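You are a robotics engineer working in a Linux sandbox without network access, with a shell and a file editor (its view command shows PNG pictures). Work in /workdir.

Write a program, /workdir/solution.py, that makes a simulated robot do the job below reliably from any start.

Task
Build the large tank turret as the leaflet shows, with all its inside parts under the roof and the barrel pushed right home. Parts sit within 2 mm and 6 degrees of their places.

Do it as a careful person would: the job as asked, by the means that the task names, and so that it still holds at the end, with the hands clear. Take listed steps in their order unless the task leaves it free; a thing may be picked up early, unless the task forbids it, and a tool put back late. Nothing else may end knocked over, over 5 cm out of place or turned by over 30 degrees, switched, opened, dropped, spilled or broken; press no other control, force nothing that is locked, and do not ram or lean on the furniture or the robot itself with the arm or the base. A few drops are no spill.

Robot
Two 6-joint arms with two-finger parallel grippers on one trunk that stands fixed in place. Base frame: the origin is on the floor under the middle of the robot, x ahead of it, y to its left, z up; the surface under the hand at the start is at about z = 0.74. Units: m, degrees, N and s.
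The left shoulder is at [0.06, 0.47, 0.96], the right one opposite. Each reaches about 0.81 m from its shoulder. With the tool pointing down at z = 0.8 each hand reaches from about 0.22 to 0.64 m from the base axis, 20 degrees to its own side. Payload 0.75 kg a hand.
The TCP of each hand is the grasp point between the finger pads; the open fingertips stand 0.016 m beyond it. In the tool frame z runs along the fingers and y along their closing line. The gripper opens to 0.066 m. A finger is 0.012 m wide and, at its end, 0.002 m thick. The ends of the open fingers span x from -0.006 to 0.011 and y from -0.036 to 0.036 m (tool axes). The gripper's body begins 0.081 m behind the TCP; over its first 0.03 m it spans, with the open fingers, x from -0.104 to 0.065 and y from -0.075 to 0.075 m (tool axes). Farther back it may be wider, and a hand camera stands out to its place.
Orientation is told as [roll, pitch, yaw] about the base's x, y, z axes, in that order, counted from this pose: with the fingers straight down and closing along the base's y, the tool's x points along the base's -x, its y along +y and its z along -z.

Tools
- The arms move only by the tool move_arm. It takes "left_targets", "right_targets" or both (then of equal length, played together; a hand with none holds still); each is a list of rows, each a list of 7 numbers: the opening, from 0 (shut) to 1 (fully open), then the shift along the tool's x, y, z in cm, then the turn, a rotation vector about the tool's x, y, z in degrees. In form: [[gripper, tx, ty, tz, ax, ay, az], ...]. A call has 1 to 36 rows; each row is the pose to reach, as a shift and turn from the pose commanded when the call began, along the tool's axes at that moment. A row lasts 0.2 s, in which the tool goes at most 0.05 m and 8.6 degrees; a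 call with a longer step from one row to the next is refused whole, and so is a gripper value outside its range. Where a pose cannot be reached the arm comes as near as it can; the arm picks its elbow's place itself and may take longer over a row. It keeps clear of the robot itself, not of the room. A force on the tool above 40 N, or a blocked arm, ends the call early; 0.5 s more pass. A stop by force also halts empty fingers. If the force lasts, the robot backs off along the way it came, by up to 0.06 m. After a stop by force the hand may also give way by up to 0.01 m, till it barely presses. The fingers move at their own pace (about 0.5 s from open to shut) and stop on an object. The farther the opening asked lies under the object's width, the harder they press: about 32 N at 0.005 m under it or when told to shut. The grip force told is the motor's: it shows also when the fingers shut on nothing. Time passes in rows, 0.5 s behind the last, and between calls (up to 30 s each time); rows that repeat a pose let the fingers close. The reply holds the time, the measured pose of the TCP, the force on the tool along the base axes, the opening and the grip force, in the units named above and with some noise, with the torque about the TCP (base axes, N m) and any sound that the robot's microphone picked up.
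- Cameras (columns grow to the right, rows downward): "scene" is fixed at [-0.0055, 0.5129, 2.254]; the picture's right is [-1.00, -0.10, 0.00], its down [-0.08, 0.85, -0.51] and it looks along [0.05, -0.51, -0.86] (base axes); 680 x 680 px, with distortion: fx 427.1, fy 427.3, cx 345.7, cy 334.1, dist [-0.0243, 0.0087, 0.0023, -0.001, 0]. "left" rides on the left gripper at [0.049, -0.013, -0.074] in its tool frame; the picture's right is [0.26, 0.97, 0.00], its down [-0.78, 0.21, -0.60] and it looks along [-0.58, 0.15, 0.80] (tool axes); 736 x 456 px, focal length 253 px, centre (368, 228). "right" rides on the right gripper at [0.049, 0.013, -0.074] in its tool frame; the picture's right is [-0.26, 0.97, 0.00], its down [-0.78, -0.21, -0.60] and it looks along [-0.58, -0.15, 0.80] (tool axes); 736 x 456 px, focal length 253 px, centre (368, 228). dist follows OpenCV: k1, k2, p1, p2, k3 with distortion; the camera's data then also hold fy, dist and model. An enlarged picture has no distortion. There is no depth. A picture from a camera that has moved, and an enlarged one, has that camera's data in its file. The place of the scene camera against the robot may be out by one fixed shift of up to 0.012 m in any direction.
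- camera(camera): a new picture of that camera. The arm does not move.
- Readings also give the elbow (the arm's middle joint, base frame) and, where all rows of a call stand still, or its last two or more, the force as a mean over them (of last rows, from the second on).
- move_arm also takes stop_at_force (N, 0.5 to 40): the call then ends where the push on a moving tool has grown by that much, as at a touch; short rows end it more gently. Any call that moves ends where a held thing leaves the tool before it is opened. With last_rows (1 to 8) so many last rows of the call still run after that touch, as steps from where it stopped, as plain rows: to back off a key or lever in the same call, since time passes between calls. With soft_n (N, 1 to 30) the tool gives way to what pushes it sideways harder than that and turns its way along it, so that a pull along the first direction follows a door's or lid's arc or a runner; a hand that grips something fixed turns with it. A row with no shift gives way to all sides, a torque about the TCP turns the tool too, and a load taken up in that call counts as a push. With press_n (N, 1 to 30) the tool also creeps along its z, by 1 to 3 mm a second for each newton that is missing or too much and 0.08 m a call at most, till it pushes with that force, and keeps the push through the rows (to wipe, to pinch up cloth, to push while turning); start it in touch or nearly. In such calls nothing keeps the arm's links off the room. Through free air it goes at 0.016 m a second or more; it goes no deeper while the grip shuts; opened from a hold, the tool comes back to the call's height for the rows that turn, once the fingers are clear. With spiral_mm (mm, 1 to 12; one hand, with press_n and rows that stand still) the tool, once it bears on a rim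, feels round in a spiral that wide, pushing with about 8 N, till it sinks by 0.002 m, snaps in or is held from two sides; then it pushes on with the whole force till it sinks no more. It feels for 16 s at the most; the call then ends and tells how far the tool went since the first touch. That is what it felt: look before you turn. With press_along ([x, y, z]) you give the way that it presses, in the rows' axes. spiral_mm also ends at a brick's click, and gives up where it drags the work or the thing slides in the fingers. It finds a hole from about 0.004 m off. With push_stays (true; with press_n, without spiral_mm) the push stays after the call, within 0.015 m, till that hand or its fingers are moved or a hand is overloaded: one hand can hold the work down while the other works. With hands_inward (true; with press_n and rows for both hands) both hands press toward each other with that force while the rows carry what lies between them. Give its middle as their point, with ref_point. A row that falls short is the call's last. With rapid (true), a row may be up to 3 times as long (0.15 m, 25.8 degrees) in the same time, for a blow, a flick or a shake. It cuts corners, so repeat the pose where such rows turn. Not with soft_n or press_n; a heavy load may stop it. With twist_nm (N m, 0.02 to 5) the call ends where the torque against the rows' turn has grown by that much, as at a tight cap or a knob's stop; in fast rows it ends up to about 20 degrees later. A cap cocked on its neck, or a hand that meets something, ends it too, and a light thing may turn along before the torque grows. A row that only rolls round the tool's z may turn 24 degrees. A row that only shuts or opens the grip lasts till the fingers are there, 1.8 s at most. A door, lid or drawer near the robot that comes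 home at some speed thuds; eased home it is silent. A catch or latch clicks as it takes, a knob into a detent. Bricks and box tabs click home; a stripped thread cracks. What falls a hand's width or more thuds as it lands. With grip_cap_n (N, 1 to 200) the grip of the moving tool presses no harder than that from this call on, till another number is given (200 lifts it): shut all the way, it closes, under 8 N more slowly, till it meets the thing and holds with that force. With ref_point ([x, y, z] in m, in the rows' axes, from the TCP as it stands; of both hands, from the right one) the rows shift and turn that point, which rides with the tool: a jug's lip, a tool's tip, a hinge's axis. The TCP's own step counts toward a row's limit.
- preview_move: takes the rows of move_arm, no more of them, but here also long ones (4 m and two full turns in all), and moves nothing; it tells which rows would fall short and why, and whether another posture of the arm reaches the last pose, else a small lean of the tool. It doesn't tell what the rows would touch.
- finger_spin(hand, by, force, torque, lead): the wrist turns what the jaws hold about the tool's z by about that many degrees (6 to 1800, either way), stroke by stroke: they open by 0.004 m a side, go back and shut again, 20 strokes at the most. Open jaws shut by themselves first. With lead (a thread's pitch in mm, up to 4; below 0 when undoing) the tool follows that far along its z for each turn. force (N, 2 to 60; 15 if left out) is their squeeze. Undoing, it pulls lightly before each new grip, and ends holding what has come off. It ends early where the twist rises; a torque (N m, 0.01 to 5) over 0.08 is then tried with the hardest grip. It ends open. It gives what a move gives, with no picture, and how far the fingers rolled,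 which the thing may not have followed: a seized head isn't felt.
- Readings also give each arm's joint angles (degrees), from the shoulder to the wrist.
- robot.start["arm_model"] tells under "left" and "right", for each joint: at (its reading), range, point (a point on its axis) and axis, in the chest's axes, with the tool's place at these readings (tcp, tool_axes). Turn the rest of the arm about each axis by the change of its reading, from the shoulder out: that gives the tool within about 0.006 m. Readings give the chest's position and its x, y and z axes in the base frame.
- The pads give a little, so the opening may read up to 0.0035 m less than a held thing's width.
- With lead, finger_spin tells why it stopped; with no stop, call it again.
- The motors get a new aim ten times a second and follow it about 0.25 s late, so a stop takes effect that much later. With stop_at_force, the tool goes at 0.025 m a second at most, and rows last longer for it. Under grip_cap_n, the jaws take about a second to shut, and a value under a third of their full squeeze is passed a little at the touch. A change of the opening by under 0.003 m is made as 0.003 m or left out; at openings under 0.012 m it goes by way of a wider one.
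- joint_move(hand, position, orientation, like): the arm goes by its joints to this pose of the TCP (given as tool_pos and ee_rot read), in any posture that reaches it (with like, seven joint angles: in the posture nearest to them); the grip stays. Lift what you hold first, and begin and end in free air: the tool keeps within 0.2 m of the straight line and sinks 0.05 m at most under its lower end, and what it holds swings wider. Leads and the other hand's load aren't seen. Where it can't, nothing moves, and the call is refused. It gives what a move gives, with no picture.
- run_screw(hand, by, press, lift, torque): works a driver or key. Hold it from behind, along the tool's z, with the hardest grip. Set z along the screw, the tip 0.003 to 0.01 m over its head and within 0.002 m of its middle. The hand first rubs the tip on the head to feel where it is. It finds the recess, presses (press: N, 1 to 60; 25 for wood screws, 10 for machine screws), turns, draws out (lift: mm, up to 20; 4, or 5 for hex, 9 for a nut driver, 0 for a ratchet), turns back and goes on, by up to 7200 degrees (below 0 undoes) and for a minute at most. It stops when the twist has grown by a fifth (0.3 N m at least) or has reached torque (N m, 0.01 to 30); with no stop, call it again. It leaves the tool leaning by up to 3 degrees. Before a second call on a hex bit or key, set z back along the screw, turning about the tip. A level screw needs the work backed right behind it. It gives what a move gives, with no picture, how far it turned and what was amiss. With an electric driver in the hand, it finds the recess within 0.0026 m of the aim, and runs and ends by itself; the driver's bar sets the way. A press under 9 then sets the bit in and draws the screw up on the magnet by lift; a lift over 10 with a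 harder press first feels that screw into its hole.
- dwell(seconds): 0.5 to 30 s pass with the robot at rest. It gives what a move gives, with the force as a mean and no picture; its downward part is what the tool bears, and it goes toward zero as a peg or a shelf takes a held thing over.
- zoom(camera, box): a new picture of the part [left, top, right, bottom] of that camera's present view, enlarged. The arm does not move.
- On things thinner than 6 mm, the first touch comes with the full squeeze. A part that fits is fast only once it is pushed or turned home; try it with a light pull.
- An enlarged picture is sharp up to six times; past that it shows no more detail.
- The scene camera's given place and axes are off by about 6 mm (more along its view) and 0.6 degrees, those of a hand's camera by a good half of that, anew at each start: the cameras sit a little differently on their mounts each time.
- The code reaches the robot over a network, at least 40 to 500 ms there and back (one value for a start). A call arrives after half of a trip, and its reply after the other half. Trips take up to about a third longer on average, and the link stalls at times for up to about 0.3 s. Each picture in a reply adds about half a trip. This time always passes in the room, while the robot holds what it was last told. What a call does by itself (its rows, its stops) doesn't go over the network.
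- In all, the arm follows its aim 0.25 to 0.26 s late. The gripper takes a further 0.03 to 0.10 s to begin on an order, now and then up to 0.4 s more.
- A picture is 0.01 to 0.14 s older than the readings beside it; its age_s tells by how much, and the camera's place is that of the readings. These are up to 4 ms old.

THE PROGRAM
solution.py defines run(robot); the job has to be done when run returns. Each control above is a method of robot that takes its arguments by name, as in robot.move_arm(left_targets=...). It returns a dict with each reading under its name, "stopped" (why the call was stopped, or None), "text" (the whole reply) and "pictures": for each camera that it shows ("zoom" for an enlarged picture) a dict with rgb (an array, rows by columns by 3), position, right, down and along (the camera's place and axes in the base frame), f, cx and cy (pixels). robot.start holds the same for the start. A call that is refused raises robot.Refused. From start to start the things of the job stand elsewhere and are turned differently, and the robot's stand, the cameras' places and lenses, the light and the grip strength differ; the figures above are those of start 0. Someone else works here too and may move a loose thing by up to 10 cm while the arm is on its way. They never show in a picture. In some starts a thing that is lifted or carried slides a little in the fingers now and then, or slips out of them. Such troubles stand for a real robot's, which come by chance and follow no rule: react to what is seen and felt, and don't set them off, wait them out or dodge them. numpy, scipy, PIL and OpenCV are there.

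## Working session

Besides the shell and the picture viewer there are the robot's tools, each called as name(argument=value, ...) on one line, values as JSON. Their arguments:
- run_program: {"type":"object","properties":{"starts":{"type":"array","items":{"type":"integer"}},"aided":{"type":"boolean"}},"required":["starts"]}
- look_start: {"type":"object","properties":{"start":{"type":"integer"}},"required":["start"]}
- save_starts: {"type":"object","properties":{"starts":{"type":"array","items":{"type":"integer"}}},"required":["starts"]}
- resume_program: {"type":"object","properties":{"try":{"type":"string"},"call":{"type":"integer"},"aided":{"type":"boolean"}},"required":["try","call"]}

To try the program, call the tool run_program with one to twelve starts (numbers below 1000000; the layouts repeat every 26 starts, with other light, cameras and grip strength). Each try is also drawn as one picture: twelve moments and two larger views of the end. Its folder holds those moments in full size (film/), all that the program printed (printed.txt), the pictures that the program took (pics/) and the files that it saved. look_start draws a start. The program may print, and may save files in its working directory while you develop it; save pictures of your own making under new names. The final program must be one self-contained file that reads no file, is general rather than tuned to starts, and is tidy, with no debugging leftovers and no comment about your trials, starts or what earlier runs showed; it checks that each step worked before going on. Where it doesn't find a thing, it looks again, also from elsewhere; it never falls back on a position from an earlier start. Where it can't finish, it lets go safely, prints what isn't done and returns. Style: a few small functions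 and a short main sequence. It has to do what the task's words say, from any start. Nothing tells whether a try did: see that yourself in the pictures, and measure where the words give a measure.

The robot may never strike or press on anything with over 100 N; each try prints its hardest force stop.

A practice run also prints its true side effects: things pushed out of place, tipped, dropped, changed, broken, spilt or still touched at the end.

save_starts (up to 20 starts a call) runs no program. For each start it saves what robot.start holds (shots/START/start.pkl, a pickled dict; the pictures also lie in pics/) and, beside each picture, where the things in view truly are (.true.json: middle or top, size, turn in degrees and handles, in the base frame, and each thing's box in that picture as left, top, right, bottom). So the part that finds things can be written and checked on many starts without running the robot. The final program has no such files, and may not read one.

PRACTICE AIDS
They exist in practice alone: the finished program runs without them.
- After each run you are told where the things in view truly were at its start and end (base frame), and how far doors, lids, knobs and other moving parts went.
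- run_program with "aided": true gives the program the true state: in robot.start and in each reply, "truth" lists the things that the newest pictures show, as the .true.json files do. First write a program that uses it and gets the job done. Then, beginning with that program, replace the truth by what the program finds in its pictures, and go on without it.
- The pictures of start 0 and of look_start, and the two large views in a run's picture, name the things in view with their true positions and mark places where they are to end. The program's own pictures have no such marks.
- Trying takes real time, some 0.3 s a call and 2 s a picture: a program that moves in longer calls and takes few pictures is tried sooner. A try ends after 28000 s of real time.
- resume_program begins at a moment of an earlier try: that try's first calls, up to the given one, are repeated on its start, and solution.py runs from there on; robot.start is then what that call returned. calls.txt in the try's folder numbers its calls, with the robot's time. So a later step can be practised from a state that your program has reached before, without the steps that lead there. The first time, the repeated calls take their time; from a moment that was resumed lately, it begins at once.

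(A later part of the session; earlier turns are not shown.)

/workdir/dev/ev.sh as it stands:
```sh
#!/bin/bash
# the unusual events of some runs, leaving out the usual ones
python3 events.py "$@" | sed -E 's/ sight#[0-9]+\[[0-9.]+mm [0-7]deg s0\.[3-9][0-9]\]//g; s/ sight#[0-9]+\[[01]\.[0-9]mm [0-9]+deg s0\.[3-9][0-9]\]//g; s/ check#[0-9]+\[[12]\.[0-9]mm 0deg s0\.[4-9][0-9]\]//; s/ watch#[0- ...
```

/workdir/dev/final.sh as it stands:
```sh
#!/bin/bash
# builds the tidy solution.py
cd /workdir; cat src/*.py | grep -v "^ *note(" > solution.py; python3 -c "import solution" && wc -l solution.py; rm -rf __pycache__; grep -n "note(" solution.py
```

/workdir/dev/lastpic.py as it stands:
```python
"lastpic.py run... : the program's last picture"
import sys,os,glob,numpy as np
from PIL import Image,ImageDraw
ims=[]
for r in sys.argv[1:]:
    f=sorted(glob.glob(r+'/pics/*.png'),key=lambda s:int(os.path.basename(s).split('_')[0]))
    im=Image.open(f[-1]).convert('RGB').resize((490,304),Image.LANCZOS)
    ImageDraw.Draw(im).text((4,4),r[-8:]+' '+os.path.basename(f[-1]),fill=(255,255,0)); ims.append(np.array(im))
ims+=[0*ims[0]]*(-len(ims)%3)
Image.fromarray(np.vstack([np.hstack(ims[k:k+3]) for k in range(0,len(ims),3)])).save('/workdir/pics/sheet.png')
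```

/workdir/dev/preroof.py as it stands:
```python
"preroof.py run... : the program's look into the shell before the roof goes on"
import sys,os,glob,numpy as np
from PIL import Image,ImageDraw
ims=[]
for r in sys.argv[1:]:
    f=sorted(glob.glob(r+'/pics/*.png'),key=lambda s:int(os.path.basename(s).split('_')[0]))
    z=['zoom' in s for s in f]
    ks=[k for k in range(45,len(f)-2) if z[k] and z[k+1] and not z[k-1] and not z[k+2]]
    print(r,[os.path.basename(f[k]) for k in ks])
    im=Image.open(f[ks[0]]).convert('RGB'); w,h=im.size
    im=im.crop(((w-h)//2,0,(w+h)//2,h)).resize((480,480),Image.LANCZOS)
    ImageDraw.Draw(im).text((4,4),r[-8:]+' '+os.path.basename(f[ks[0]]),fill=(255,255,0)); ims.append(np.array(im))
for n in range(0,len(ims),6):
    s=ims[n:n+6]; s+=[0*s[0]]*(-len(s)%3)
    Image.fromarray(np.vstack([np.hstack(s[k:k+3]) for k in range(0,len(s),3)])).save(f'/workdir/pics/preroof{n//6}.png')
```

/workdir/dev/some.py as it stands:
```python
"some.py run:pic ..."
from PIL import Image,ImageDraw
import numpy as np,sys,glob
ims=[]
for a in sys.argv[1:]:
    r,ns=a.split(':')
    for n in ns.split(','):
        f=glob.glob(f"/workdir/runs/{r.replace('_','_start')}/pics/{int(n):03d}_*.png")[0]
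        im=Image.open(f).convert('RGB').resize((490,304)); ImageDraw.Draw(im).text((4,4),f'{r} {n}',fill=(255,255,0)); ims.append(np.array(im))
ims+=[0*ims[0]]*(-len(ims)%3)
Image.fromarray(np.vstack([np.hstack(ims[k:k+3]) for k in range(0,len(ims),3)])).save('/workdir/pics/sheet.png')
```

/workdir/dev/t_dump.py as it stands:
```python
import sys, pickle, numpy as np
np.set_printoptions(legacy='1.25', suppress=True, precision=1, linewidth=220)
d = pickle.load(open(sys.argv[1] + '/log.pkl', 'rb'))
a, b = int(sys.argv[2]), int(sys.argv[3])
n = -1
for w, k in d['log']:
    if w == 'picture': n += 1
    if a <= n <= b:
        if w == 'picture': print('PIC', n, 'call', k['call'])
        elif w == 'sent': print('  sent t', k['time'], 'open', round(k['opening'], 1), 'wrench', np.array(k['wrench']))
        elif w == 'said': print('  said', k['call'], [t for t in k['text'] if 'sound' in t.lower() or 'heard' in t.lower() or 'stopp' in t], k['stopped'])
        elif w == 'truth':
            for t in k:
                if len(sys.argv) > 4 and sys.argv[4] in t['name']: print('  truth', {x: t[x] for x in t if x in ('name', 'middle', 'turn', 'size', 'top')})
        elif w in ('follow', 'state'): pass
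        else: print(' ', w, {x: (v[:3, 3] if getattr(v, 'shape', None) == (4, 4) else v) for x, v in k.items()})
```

```bash
cd /workdir; python3 dev/preroof.py runs/049_start22[0-57] runs/049_start23*; for s in 221 227; do grep -n joint_move runs/049_start$s/calls.txt | tr '\n' ';'; echo;  ls runs/049_start$s/pics | grep png | sed 's/.png//;s/_left/l/;s/_right/r/;s/_zoom/z/' | tr '\n' ' '; echo; done; cd dev; ./ev.sh ../runs/051_* ../runs/050_start226; python3 t_dump.py ../runs/051_start226 3 12 | cut -c1-170 | head -50
```

```text
runs/049_start220 ['199_zoom.png', '442_zoom.png', '469_zoom.png']
runs/049_start221 ['199_zoom.png', '404_zoom.png', '485_zoom.png', '523_zoom.png', '552_zoom.png']
runs/049_start222 ['366_zoom.png', '395_zoom.png', '458_zoom.png']
runs/049_start223 ['383_zoom.png', '412_zoom.png', '574_zoom.png']
runs/049_start224 ['478_zoom.png', '513_zoom.png']
runs/049_start225 ['389_zoom.png', '417_zoom.png']
runs/049_start227 ['417_zoom.png']
runs/049_start230 ['497_zoom.png', '535_zoom.png', '705_zoom.png']
runs/049_start231 ['372_zoom.png', '411_zoom.png']
1:1 2.5 s joint_move;2:2 4.5 s joint_move;132:132 388.2 s joint_move;134:134 390.8 s joint_move;400:400 976.7 s joint_move;402:402 979.4 s joint_move;756:756 1749.8 s joint_move;758:758 1752.4 s joint_move;
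000l 000r 000_scene 005l 007l 010l 012l 015l 017l 020l 024r 026r 029r 031r 034r 036r 039r 044z 047z 051z 054z 057z 061z 064z 068z 071z 074z 078z 082z 085z 094l 098l 109z 118l 122l 136z 143l 147l 161z 167l 169l 172l 174l 176l 178l 180l 184r 186r 188r 190r 192r 194r 197r 199z 201z 209r 213r 225z 232l 236l 239l 248l 251z 259l 265l 268l 282l 285z 297l 300l 303l 318l 320z 326l 330l 336l 346l 348z 356l 360l 363l 376l 381z 388r 393r 404z 408z 416l 420l 424l 444l 446z 452l 454l 456l 458l 461l 463l 465l 469r 471r 473r 475r 477r 479r 481r 485z 487z 496l 500l 502l 521l 523z 525z 531l 535l 537l 552z 555z 564r 568r 580z 593l 597l 601l 611l 615z 623r 627r 640z 647l 651l 654l 667l 671z 682r 686r 697z 718l 722l 726l 736l 740z 749r 755z 757z 760z 762z 813z 
1:1 2.5 s joint_move;2:2 5.1 s joint_move;415:415 993.4 s joint_move;419:419 1005.5 s joint_move;665:665 1582.7 s joint_move;667:667 1585.6 s joint_move;
000l 000r 000_scene 005l 008l 010l 013l 015l 018l 021l 025r 028r 030r 033r 035r 038r 041r 046z 049z 054z 056z 060z 063z 066z 070z 073z 076z 079z 082z 086z 095l 100l 109z 119l 124l 135z 144l 149l 158z 168l 172l 184z 192l 196l 201l 214l 216z 222l 227l 230l 246l 248z 257l 261l 264l 282l 285z 291l 295l 297l 315l 317z 326l 330l 333l 347l 349z 363l 367l 379z 387l 391l 395l 415l 417z 420z 429l 433l 436l 457z 460z 475z 483r 488r 498z 508l 513l 516l 537l 543z 552r 556r 568z 576l 580l 584l 598l 603z 609r 613r 621z 630l 634l 637l 645l 650z 658r 664z 666z 669z 671z 724z 
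051_start226: sight#0[10.6mm 29deg s0.66] P(mantlet) pick#2[4.3mm 2deg s0.61] sight#3[3.1mm 8deg s0.53] !!#3 the right arm was stopped: stopped in row 7 (right hand): the held thing le!! P(mantlet) P(mantlet)www I0.2 
050_start226: search#23(seat>seat 0.28) search#26(seat>seat 0.12) search#27(seat>seat 0.10) search#28(seat>seat 0.09) search#43(seat>seat 0.28) site3 P(rack) P(shell)
PIC 3 call 350
  sight {'part': 'mantlet', 'was': array([426.4,  35.9, 763.9]), 'T': array([425.9,  38.3, 763.4]), 'score': 0.5323504055838869, 'opening': 21.1}
  said 351 ['stopped in row 7 (right hand): the held thing left the tool; the commanded pose is now the measured one'] stopped in row 7 (right hand): the held thing left 
  trouble {'text': 'the right arm was stopped: stopped in row 7 (right hand): the held thing left the tool; the commanded pose is now the measured one'}
  said 352 [] None
  sent t 833.3 open 66.0 wrench [-2.5  0.5 -1.8  0.  -0.1  0.1]
  said 354 [] None
  sent t 836.2 open 0.0 wrench [ 4.9  3.8 -4.1  0.   0.1  0. ]
  said 355 [] None
  sent t 838.1 open 6.0 wrench [ 6.9  6.1 -3.7 -0.  -0.   0. ]
  said 356 [] None
  sent t 844.9 open 6.0 wrench [-0.1 -1.5  0.   0.1  0.   0.1]
  said 358 [] None
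  sent t 848.0 open 66.0 wrench [-2.  -1.4 -2.6 -0.  -0.1  0.1]
PIC 4 call 359
  said 360 [] None
  sent t 851.4 open 66.0 wrench [ 0.3 -0.8 -0.7  0.   0.1 -0. ]
PIC 5 call 361
  said 362 [] None
  sent t 853.8 open 66.0 wrench [-4.   1.7 -2.8 -0.1 -0.1  0.1]
PIC 6 call 363
  said 364 [] None
  sent t 857.5 open 66.0 wrench [ 4.9 -5.7  1.6  0.1  0.1  0.1]
PIC 7 call 365
  said 366 [] None
  sent t 860.2 open 66.0 wrench [-0.7  0.7 -2.1 -0.1 -0.  -0. ]
PIC 8 call 367
  said 368 [] None
  sent t 864.6 open 66.0 wrench [-0.3  0.8 -0.2  0.1  0.1  0. ]
PIC 9 call 369
  said 370 [] None
  sent t 870.5 open 66.0 wrench [ 5.1 -1.5 -1.   0.   0.1  0. ]
PIC 10 call 371
  said 372 [] None
  sent t 875.1 open 66.0 wrench [-0.2 -0.3 -0.3  0.   0.1  0. ]
  said 373 [] None
  sent t 877.0 open 65.8 wrench [-2.  -2.1 -4.5  0.1 -0.1 -0.1]
  said 374 [] None
  sent t 879.2 open 65.8 wrench [-1.  -1.   0.   0.   0.1 -0. ]
PIC 11 call 375
  said 376 [] None
  sent t 882.5 open 65.8 wrench [ 3.3  0.2 -0.7 -0.   0.1  0. ]
PIC 12 call 377
  said 378 [] None
  sent t 884.9 open 65.8 wrench [ 4.8  0.6  0.4 -0.   0.2  0.1]
```

```bash
cd /workdir; dev/final.sh; grep -n '.\{121,\}' solution.py; python3 dev/some.py 049_221:408,416,420,424,444,446,485,523 049_227:417,460,475 049_220:442 049_222:366 049_223:383 049_224:478
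```

```text
1603 solution.py
```

View /workdir/pics/sheet.png

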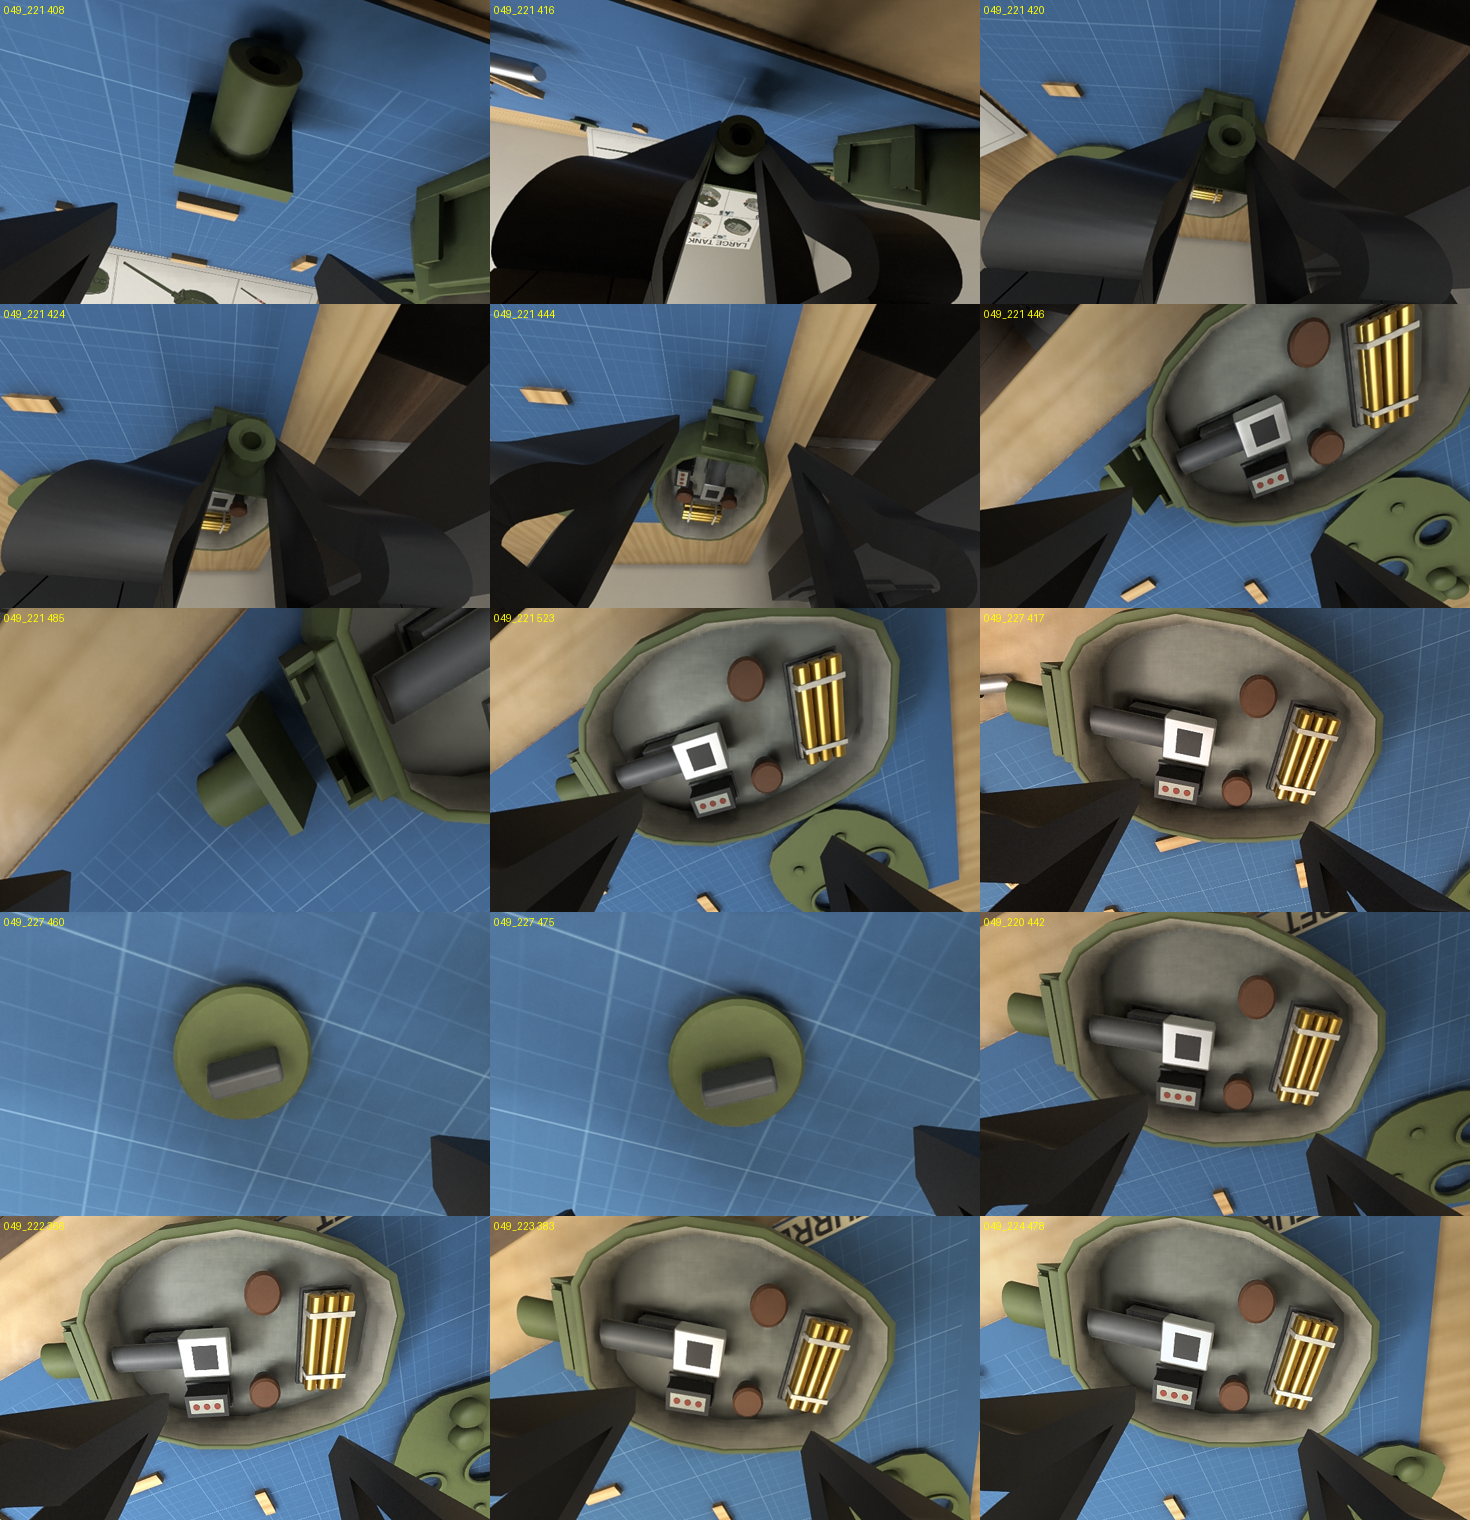

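run_program(starts=[246,247,248,249,250,251,252,253,254,255])

```text
start 246: the program ran to its end; ended at 1535 s after 714 calls; force stops 0; side effects: none; picture: runs/052_start246/film.png
truly, at the start (base frame, m): model breech middle [0.394, 0.375, 0.766], turned 104.0 degrees; model radio middle [0.421, 0.059, 0.761], turned -41.0 degrees; stowage rack middle [0.643, 0.201, 0.763], turned -162.0 degrees; round turret seat middle [0.405, 0.204, 0.761], turned -166.0 degrees; round turret seat middle [0.401, 0.112, 0.761], turned -18.0 degrees; turret roof middle [0.605, 0.378, 0.76], turned -109.0 degrees; turret cupola middle [0.559, -0.364, 0.759], turned 157.0 degrees; wide cupola hatch middle [0.598, -0.25, 0.758], turned 51.0 degrees; small roof hatch middle [0.378, -0.27, 0.755], turned -86.0 degrees; turret mantlet middle [0.607, -0.107, 0.763], turned 60.0 degrees; model barrel middle [0.423, -0.163, 0.764], turned -90.0 degrees; turret project board middle [0.535, 0.0, 0.752], turned -90.0 degrees; large turret shell middle [0.59, 0.049, 0.773], turned -90.0 degrees
truly, at the end (base frame, m): turret roof middle [0.445, 0.229, 0.804], turned -111.0 degrees; turret cupola middle [0.471, 0.221, 0.81], turned -171.0 degrees; wide cupola hatch middle [0.471, 0.221, 0.825], turned 31.0 degrees; small roof hatch middle [0.417, 0.233, 0.808], turned -112.0 degrees; turret mantlet middle [0.406, 0.126, 0.775], turned -111.0 degrees; model barrel middle [0.366, 0.024, 0.769], turned -111.0 degrees; large turret shell middle [0.443, 0.224, 0.773], turned -111.0 degrees
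the seat is no longer where it was
the fingers did not close on the small hatch
the turret is built

start 247: the program ran to its end; ended at 1440 s after 611 calls; force stops 0; side effects: none; picture: runs/052_start247/film.png
truly, at the start (base frame, m): model breech middle [0.293, 0.345, 0.766], turned 118.0 degrees; model radio middle [0.408, 0.318, 0.761], turned 87.0 degrees; stowage rack middle [0.369, -0.05, 0.763], turned 29.0 degrees; round turret seat middle [0.327, 0.156, 0.761], turned -25.0 degrees; round turret seat middle [0.294, 0.041, 0.761], turned -113.0 degrees; turret roof middle [0.465, 0.211, 0.76], turned -4.0 degrees; turret cupola middle [0.4, -0.427, 0.759], turned 91.0 degrees; wide cupola hatch middle [0.456, -0.274, 0.758], turned 169.0 degrees; small roof hatch middle [0.523, -0.194, 0.757], turned 159.0 degrees; turret mantlet middle [0.279, -0.187, 0.759], turned 16.0 degrees; model barrel middle [0.323, -0.213, 0.764], turned -90.0 degrees; large turret shell middle [0.49, -0.001, 0.773], turned -90.0 degrees; turret project board middle [0.435, -0.05, 0.752], turned -90.0 degrees
truly, at the end (base frame, m): turret roof middle [0.375, 0.205, 0.804], turned -98.0 degrees; turret cupola middle [0.402, 0.202, 0.81], turned -38.0 degrees; wide cupola hatch middle [0.402, 0.202, 0.825], turned 55.0 degrees; small roof hatch middle [0.346, 0.202, 0.808], turned -97.0 degrees; turret mantlet middle [0.36, 0.096, 0.775], turned -98.0 degrees; model barrel middle [0.344, -0.012, 0.768], turned -98.0 degrees; large turret shell middle [0.374, 0.2, 0.773], turned -98.0 degrees; turret project board middle [0.435, -0.05, 0.752], turned -90.0 degrees
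the turret is built

start 248: the program ran to its end; ended at 1419 s after 608 calls; force stops 0; side effects: none; picture: runs/052_start248/film.png
truly, at the start (base frame, m): model breech middle [0.44, 0.36, 0.766], turned 130.0 degrees; model radio middle [0.532, 0.207, 0.761], turned -149.0 degrees; stowage rack middle [0.432, 0.216, 0.763], turned 52.0 degrees; round turret seat middle [0.348, 0.378, 0.761], turned 48.0 degrees; round turret seat middle [0.434, -0.1, 0.761], turned -55.0 degrees; turret roof middle [0.575, 0.334, 0.76], turned -4.0 degrees; turret cupola middle [0.492, -0.224, 0.759], turned 28.0 degrees; wide cupola hatch middle [0.489, -0.336, 0.758], turned -73.0 degrees; small roof hatch middle [0.362, -0.285, 0.757], turned 140.0 degrees; turret mantlet middle [0.532, -0.111, 0.763], turned 177.0 degrees; model barrel middle [0.351, -0.108, 0.754], turned -65.0 degrees; large turret shell middle [0.54, 0.049, 0.773], turned -90.0 degrees; turret project board middle [0.485, 0.0, 0.752], turned -90.0 degrees
truly, at the end (base frame, m): turret roof middle [0.394, 0.209, 0.804], turned -109.0 degrees; turret cupola middle [0.419, 0.202, 0.81], turned -49.0 degrees; wide cupola hatch middle [0.419, 0.202, 0.825], turned 8.0 degrees; small roof hatch middle [0.366, 0.212, 0.808], turned -109.0 degrees; turret mantlet middle [0.358, 0.105, 0.775], turned -109.0 degrees; model barrel middle [0.322, 0.002, 0.769], turned -109.0 degrees; large turret shell middle [0.393, 0.204, 0.773], turned -109.0 degrees
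the small hatch is no longer where it was
the turret is built

start 249: the program ran to its end; ended at 1553 s after 642 calls; force stops 0; side effects: none; picture: runs/052_start249/film.png
truly, at the start (base frame, m): model breech middle [0.444, 0.327, 0.766], turned 114.0 degrees; model radio middle [0.543, 0.166, 0.761], turned 156.0 degrees; stowage rack middle [0.447, 0.196, 0.763], turned 131.0 degrees; round turret seat middle [0.634, 0.144, 0.761], turned 42.0 degrees; round turret seat middle [0.591, -0.243, 0.761], turned 33.0 degrees; turret roof middle [0.666, 0.28, 0.76], turned 11.0 degrees; turret cupola middle [0.479, -0.326, 0.759], turned 81.0 degrees; wide cupola hatch middle [0.525, -0.424, 0.758], turned 154.0 degrees; small roof hatch middle [0.389, -0.419, 0.757], turned -76.0 degrees; turret mantlet middle [0.427, 0.04, 0.763], turned 121.0 degrees; model barrel middle [0.423, -0.213, 0.764], turned -90.0 degrees; turret project board middle [0.535, -0.05, 0.752], turned -90.0 degrees; large turret shell middle [0.59, -0.001, 0.773], turned -90.0 degrees
truly, at the end (base frame, m): turret roof middle [0.444, 0.194, 0.804], turned -125.0 degrees; turret cupola middle [0.468, 0.18, 0.81], turned 115.0 degrees; wide cupola hatch middle [0.467, 0.18, 0.825], turned -124.0 degrees; small roof hatch middle [0.418, 0.205, 0.808], turned -124.0 degrees; turret mantlet middle [0.381, 0.103, 0.775], turned -125.0 degrees; model barrel middle [0.319, 0.014, 0.769], turned -125.0 degrees; large turret shell middle [0.441, 0.19, 0.773], turned -125.0 degrees
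the turret is built

start 250: the program ran to its end; ended at 1703 s after 671 calls; force stops 0; side effects: none; picture: runs/052_start250/film.png
truly, at the start (base frame, m): model breech middle [0.381, 0.104, 0.766], turned 172.0 degrees; model radio middle [0.477, 0.215, 0.761], turned 101.0 degrees; stowage rack middle [0.476, -0.009, 0.763], turned -35.0 degrees; round turret seat middle [0.37, 0.178, 0.753], turned -80.0 degrees; round turret seat middle [0.491, 0.274, 0.761], turned -87.0 degrees; turret roof middle [0.661, 0.294, 0.76], turned -36.0 degrees; turret cupola middle [0.583, -0.361, 0.759], turned -38.0 degrees; wide cupola hatch middle [0.5, -0.458, 0.755], turned 121.0 degrees; small roof hatch middle [0.409, -0.414, 0.757], turned 57.0 degrees; turret mantlet middle [0.617, -0.24, 0.763], turned 81.0 degrees; model barrel middle [0.389, -0.095, 0.754], turned -100.0 degrees; turret project board middle [0.535, -0.05, 0.752], turned -90.0 degrees; large turret shell middle [0.59, -0.001, 0.773], turned -90.0 degrees
truly, at the end (base frame, m): turret roof middle [0.443, 0.21, 0.804], turned -122.0 degrees; turret cupola middle [0.467, 0.197, 0.81], turned -63.0 degrees; wide cupola hatch middle [0.466, 0.197, 0.825], turned 179.0 degrees; small roof hatch middle [0.417, 0.22, 0.808], turned -122.0 degrees; turret mantlet middle [0.384, 0.118, 0.775], turned -122.0 degrees; model barrel middle [0.326, 0.025, 0.769], turned -122.0 degrees; large turret shell middle [0.44, 0.207, 0.773], turned -122.0 degrees
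the turret is built

start 251: the program ran to its end; ended at 1231 s after 585 calls; force stops 0; side effects: none; picture: runs/052_start251/film.png
truly, at the start (base frame, m): model breech middle [0.365, 0.144, 0.766], turned -111.0 degrees; model radio middle [0.41, 0.374, 0.761], turned 3.0 degrees; stowage rack middle [0.365, 0.059, 0.763], turned 77.0 degrees; round turret seat middle [0.326, 0.0, 0.753], turned 11.0 degrees; round turret seat middle [0.357, 0.381, 0.761], turned 0.0 degrees; turret roof middle [0.573, 0.305, 0.76], turned -78.0 degrees; turret cupola middle [0.532, -0.315, 0.759], turned -25.0 degrees; wide cupola hatch middle [0.424, -0.438, 0.75], turned 14.0 degrees; small roof hatch middle [0.325, -0.259, 0.754], turned -58.0 degrees; turret mantlet middle [0.483, -0.098, 0.763], turned 155.0 degrees; model barrel middle [0.373, -0.163, 0.764], turned -90.0 degrees; turret project board middle [0.485, 0.0, 0.752], turned -90.0 degrees; large turret shell middle [0.54, 0.049, 0.773], turned -90.0 degrees
truly, at the end (base frame, m): turret roof middle [0.394, 0.229, 0.804], turned -109.0 degrees; turret cupola middle [0.42, 0.222, 0.81], turned 131.0 degrees; wide cupola hatch middle [0.42, 0.222, 0.825], turned -58.0 degrees; small roof hatch middle [0.366, 0.232, 0.808], turned -108.0 degrees; turret mantlet middle [0.359, 0.124, 0.775], turned -109.0 degrees; model barrel middle [0.323, 0.021, 0.768], turned -109.0 degrees; large turret shell middle [0.392, 0.224, 0.773], turned -109.0 degrees
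the turret is built

start 252: the program ran to its end; ended at 1370 s after 616 calls; force stops 0; side effects: none; picture: runs/052_start252/film.png
truly, at the start (base frame, m): model breech middle [0.461, 0.392, 0.766], turned -120.0 degrees; model radio middle [0.324, 0.294, 0.758], turned -42.0 degrees; stowage rack middle [0.447, 0.219, 0.763], turned 155.0 degrees; round turret seat middle [0.322, 0.014, 0.753], turned 116.0 degrees; round turret seat middle [0.523, -0.089, 0.761], turned 13.0 degrees; turret roof middle [0.599, 0.311, 0.76], turned 172.0 degrees; turret cupola middle [0.534, -0.29, 0.759], turned -17.0 degrees; wide cupola hatch middle [0.462, -0.345, 0.758], turned -127.0 degrees; small roof hatch middle [0.355, -0.414, 0.75], turned -63.0 degrees; turret mantlet middle [0.423, 0.024, 0.763], turned -64.0 degrees; model barrel middle [0.39, -0.186, 0.754], turned -38.0 degrees; turret project board middle [0.485, 0.0, 0.752], turned -90.0 degrees; large turret shell middle [0.54, 0.049, 0.773], turned -90.0 degrees
truly, at the end (base frame, m): turret roof middle [0.396, 0.21, 0.804], turned -111.0 degrees; turret cupola middle [0.422, 0.203, 0.81], turned -108.0 degrees; wide cupola hatch middle [0.421, 0.203, 0.825], turned -48.0 degrees; small roof hatch middle [0.368, 0.215, 0.808], turned 68.0 degrees; turret mantlet middle [0.358, 0.107, 0.775], turned -111.0 degrees; model barrel middle [0.319, 0.005, 0.769], turned -111.0 degrees; large turret shell middle [0.395, 0.206, 0.773], turned -111.0 degrees
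the turret is built

start 253: the program ran to its end; ended at 1557 s after 680 calls; force stops 0; side effects: none; picture: runs/052_start253/film.png
truly, at the start (base frame, m): model breech middle [0.525, 0.317, 0.766], turned -164.0 degrees; model radio middle [0.399, 0.359, 0.761], turned 140.0 degrees; stowage rack middle [0.37, 0.222, 0.759], turned 4.0 degrees; round turret seat middle [0.466, 0.27, 0.761], turned -5.0 degrees; round turret seat middle [0.44, 0.091, 0.761], turned -65.0 degrees; turret roof middle [0.662, 0.453, 0.758], turned -25.0 degrees; turret cupola middle [0.526, -0.31, 0.756], turned 98.0 degrees; wide cupola hatch middle [0.474, -0.23, 0.758], turned -44.0 degrees; small roof hatch middle [0.547, -0.118, 0.757], turned -56.0 degrees; turret mantlet middle [0.587, -0.036, 0.763], turned -28.0 degrees; model barrel middle [0.347, -0.021, 0.746], turned -103.0 degrees; large turret shell middle [0.59, 0.149, 0.773], turned -90.0 degrees; turret project board middle [0.535, 0.1, 0.752], turned -90.0 degrees
truly, at the end (base frame, m): turret roof middle [0.446, 0.22, 0.804], turned -119.0 degrees; turret cupola middle [0.471, 0.209, 0.81], turned 61.0 degrees; wide cupola hatch middle [0.47, 0.209, 0.825], turned -89.0 degrees; small roof hatch middle [0.419, 0.228, 0.808], turned -119.0 degrees; turret mantlet middle [0.393, 0.123, 0.775], turned -119.0 degrees; model barrel middle [0.341, 0.028, 0.769], turned -119.0 degrees; large turret shell middle [0.444, 0.216, 0.773], turned -119.0 degrees
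the turret is built

start 254: the program ran to its end; ended at 1417 s after 633 calls; force stops 0; side effects: none; picture: runs/052_start254/film.png
truly, at the start (base frame, m): model breech middle [0.344, 0.175, 0.766], turned -3.0 degrees; model radio middle [0.321, 0.311, 0.758], turned 29.0 degrees; stowage rack middle [0.428, -0.025, 0.763], turned -123.0 degrees; round turret seat middle [0.414, 0.328, 0.761], turned -7.0 degrees; round turret seat middle [0.58, -0.159, 0.761], turned -95.0 degrees; turret roof middle [0.564, 0.295, 0.76], turned 65.0 degrees; turret cupola middle [0.455, -0.368, 0.759], turned -56.0 degrees; wide cupola hatch middle [0.539, -0.326, 0.758], turned 74.0 degrees; small roof hatch middle [0.327, -0.218, 0.754], turned -105.0 degrees; turret mantlet middle [0.446, -0.154, 0.763], turned -88.0 degrees; model barrel middle [0.373, -0.213, 0.764], turned -90.0 degrees; turret project board middle [0.485, -0.05, 0.752], turned -90.0 degrees; large turret shell middle [0.54, -0.001, 0.773], turned -90.0 degrees
truly, at the end (base frame, m): turret roof middle [0.397, 0.217, 0.804], turned -111.0 degrees; turret cupola middle [0.423, 0.209, 0.81], turned -51.0 degrees; wide cupola hatch middle [0.422, 0.209, 0.825], turned 46.0 degrees; small roof hatch middle [0.369, 0.221, 0.808], turned 70.0 degrees; turret mantlet middle [0.359, 0.114, 0.775], turned -111.0 degrees; model barrel middle [0.32, 0.012, 0.768], turned -111.0 degrees; large turret shell middle [0.396, 0.213, 0.773], turned -111.0 degrees
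the turret is built

start 255: the program ran to its end; ended at 1424 s after 573 calls; force stops 0; side effects: none; picture: runs/052_start255/film.png
truly, at the start (base frame, m): model breech middle [0.313, 0.28, 0.766], turned 45.0 degrees; model radio middle [0.349, 0.339, 0.761], turned 5.0 degrees; stowage rack middle [0.366, -0.008, 0.763], turned -95.0 degrees; round turret seat middle [0.398, 0.379, 0.761], turned -126.0 degrees; round turret seat middle [0.291, -0.076, 0.761], turned -84.0 degrees; turret roof middle [0.526, 0.346, 0.76], turned -72.0 degrees; turret cupola middle [0.475, -0.232, 0.759], turned -98.0 degrees; wide cupola hatch middle [0.448, -0.373, 0.758], turned -178.0 degrees; small roof hatch middle [0.276, -0.233, 0.754], turned 143.0 degrees; turret mantlet middle [0.473, -0.114, 0.763], turned 3.0 degrees; model barrel middle [0.323, -0.163, 0.764], turned -90.0 degrees; large turret shell middle [0.49, 0.049, 0.773], turned -90.0 degrees; turret project board middle [0.435, 0.0, 0.752], turned -90.0 degrees; turret leaflet middle [0.721, 0.003, 0.873], turned -86.0 degrees
truly, at the end (base frame, m): turret roof middle [0.401, 0.217, 0.804], turned -109.0 degrees; turret cupola middle [0.427, 0.209, 0.81], turned -109.0 degrees; wide cupola hatch middle [0.427, 0.209, 0.825], turned -164.0 degrees; small roof hatch middle [0.373, 0.22, 0.808], turned -109.0 degrees; turret mantlet middle [0.366, 0.113, 0.775], turned -109.0 degrees; model barrel middle [0.33, 0.009, 0.769], turned -109.0 degrees; large turret shell middle [0.4, 0.212, 0.773], turned -109.0 degrees; duster middle [0.531, -0.662, 0.756], its own corners [[0.473, -0.726, 0.741], [0.433, -0.654, 0.743], [0.617, -0.644, 0.741], [0.597, -0.731, 0.741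]], 27% lying open
the turret is built
```

```bash
cd /workdir; cmp solution.py runs/052_start246/solution.py && echo "same file as run 052"; grep -n "note(\|pickle\|open(\|truth" solution.py; python3 - <<'E'
import numpy as np
# shell x,y,yaw | roof x,y,yaw | cupola x,y,yaw | wide x,y | small x,y,yaw | mantlet x,y,yaw | barrel x,y,yaw
R={246:[(443,224,-111),(445,229,-111),(471,221,-171),(471,221),(417,233,-112),(406,126,-111),(366,24,-111)],
247:[(374,200,-98),(375,205,-98),(402,202,-38),(402,202),(346,202,-97),(360,96,-98),(344,-12,-98)],
248:[(393,204,-109),(394,209,-109),(419,202,-49),(419,202),(366,212,-109),(358,105,-109),(322,2,-109)],
249:[(441,190,-125),(444,194,-125),(468,180,115),(467,180),(418,205,-124),(381,103,-125),(319,14,-125)],
250:[(440,207,-122),(443,210,-122),(467,197,-63),(466,197),(417,220,-122),(384,118,-122),(326,25,-122)],
251:[(392,224,-109),(394,229,-109),(420,222,131),(420,222),(366,232,-108),(359,124,-109),(323,21,-109)],
252:[(395,206,-111),(396,210,-111),(422,203,-108),(421,203),(368,215,68),(358,107,-111),(319,5,-111)],
253:[(444,216,-119),(446,220,-119),(471,209,61),(470,209),(419,228,-119),(393,123,-119),(341,28,-119)],
254:[(396,213,-111),(397,217,-111),(423,209,-51),(422,209),(369,221,70),(359,114,-111),(320,12,-111)],
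255:[(400,212,-109),(401,217,-109),(427,209,-109),(427,209),(373,220,-109),(366,113,-109),(330,9,-109)]}
for s,(sh,ro,cu,wi,sm,ma,ba) in R.items():
    a=np.radians(sh[2]); M=np.array([[np.cos(a),np.sin(a)],[-np.sin(a),np.cos(a)]])
    rel=lambda p,o=sh:(M@(np.array(p[:2])-o[:2])).round(1)
    w=lambda d,m:(d+m/2)%m-m/2
    print(s,'roof',rel(ro),ro[2]-sh[2],'cupola',rel(cu,ro),w(cu[2]-sh[2],60),'wide',rel(wi,cu),'small',rel(sm,ro),w(sm[2]-sh[2],180),'mantlet',rel(ma),'barrel',round(np.hypot(ba[0]-ma[0],ba[1]-ma[1]),1))
E
python3 dev/preroof.py runs/052_*; python3 dev/lastpic.py runs/052_*; ls runs/052_start246/pics | grep png | sed 's/.png//;s/_left/l/;s/_right/r/;s/_zoom/z/' | tr '\n' ' '
```

```text
same file as run 052
246 roof [-5.4  0.1] 0 cupola [-1.8 27.1] 0.0 wide [0. 0.] small [  6.3 -27.6] -1.0 mantlet [104.8   0.6] barrel 109.6
247 roof [-5.1  0.3] 0 cupola [-0.8 27.2] 0.0 wide [0. 0.] small [  7.  -28.3] 1.0 mantlet [104.9   0.6] barrel 109.2
248 roof [-5.1 -0.7] 0 cupola [-1.5 25.9] 0.0 wide [0. 0.] small [  6.3 -27.5] 0.0 mantlet [105.   -0.9] barrel 109.1
249 roof [-5.   0.2] 0 cupola [-2.3 27.7] 0.0 wide [ 0.6 -0.8] small [  5.9 -27.6] 1.0 mantlet [105.7   0.8] barrel 108.5
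250 roof [-4.1  1. ] 0 cupola [-1.7 27.2] -1.0 wide [ 0.5 -0.8] small [  5.3 -27.3] 0.0 mantlet [105.2  -0.3] barrel 109.6
251 roof [-5.4  0.3] 0 cupola [-1.8 26.9] 0.0 wide [0. 0.] small [  6.3 -27.5] 1.0 mantlet [105.3   1.4] barrel 109.1
252 roof [-4.1 -0.5] 0 cupola [-2.8 26.8] 3.0 wide [ 0.4 -0.9] small [  5.4 -27.9] -1.0 mantlet [105.7   0.9] barrel 109.2
253 roof [-4.5 -0.2] 0 cupola [-2.5 27.2] 0.0 wide [ 0.5 -0.9] small [  6.1 -27.5] 0.0 mantlet [106.1   0.5] barrel 108.3
254 roof [-4.1 -0.5] 0 cupola [-1.8 27.1] 0.0 wide [ 0.4 -0.9] small [  6.3 -27.6] 1.0 mantlet [105.7   0.9] barrel 109.2
255 roof [-5.1 -0.7] 0 cupola [-0.9 27.2] 0.0 wide [0. 0.] small [  6.3 -27.5] 0.0 mantlet [1.047e+02 1.000e-01] barrel 110.1
runs/052_start246 ['426_zoom.png', '700_zoom.png']
runs/052_start247 ['406_zoom.png', '434_zoom.png']
runs/052_start248 ['358_zoom.png', '387_zoom.png', '428_zoom.png']
runs/052_start249 ['129_zoom.png', '415_zoom.png', '451_zoom.png']
runs/052_start250 ['454_zoom.png', '484_zoom.png']
runs/052_start251 ['365_zoom.png', '398_zoom.png']
runs/052_start252 ['387_zoom.png', '420_zoom.png']
runs/052_start253 ['417_zoom.png', '458_zoom.png']
runs/052_start254 ['382_zoom.png', '424_zoom.png']
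runs/052_start255 ['360_zoom.png', '393_zoom.png']
000l 000r 000_scene 005l 007l 009l 012l 014l 017l 020l 024r 026r 028r 031r 033r 036r 039r 044z 047z 051z 054z 057z 060z 063z 067z 070z 073z 076z 078z 081z 088l 090l 092l 094l 097l 099l 101l 105r 107r 109r 111r 114r 116r 118r 122z 125z 136l 140l 154z 162l 167l 183z 193l 198l 211z 218l 222l 226l 234l 236z 246l 251l 257l 268l 271z 279l 283l 285l 297l 299z 307l 312l 315l 327l 330z 339l 343l 345l 358l 361z 370r 374r 386z 393l 397l 404l 424l 426z 429z 436l 440l 443l 458z 463z 481z 488r 492r 505z 513l 517l 520l 532l 546l 562l 581l 586z 592r 596r 605z 611l 616l 619l 635l 639z 647r 652r 666z 673l 677l 681l 698l 700z 704z 712r 717z 719z 723z 725z 769z 
```

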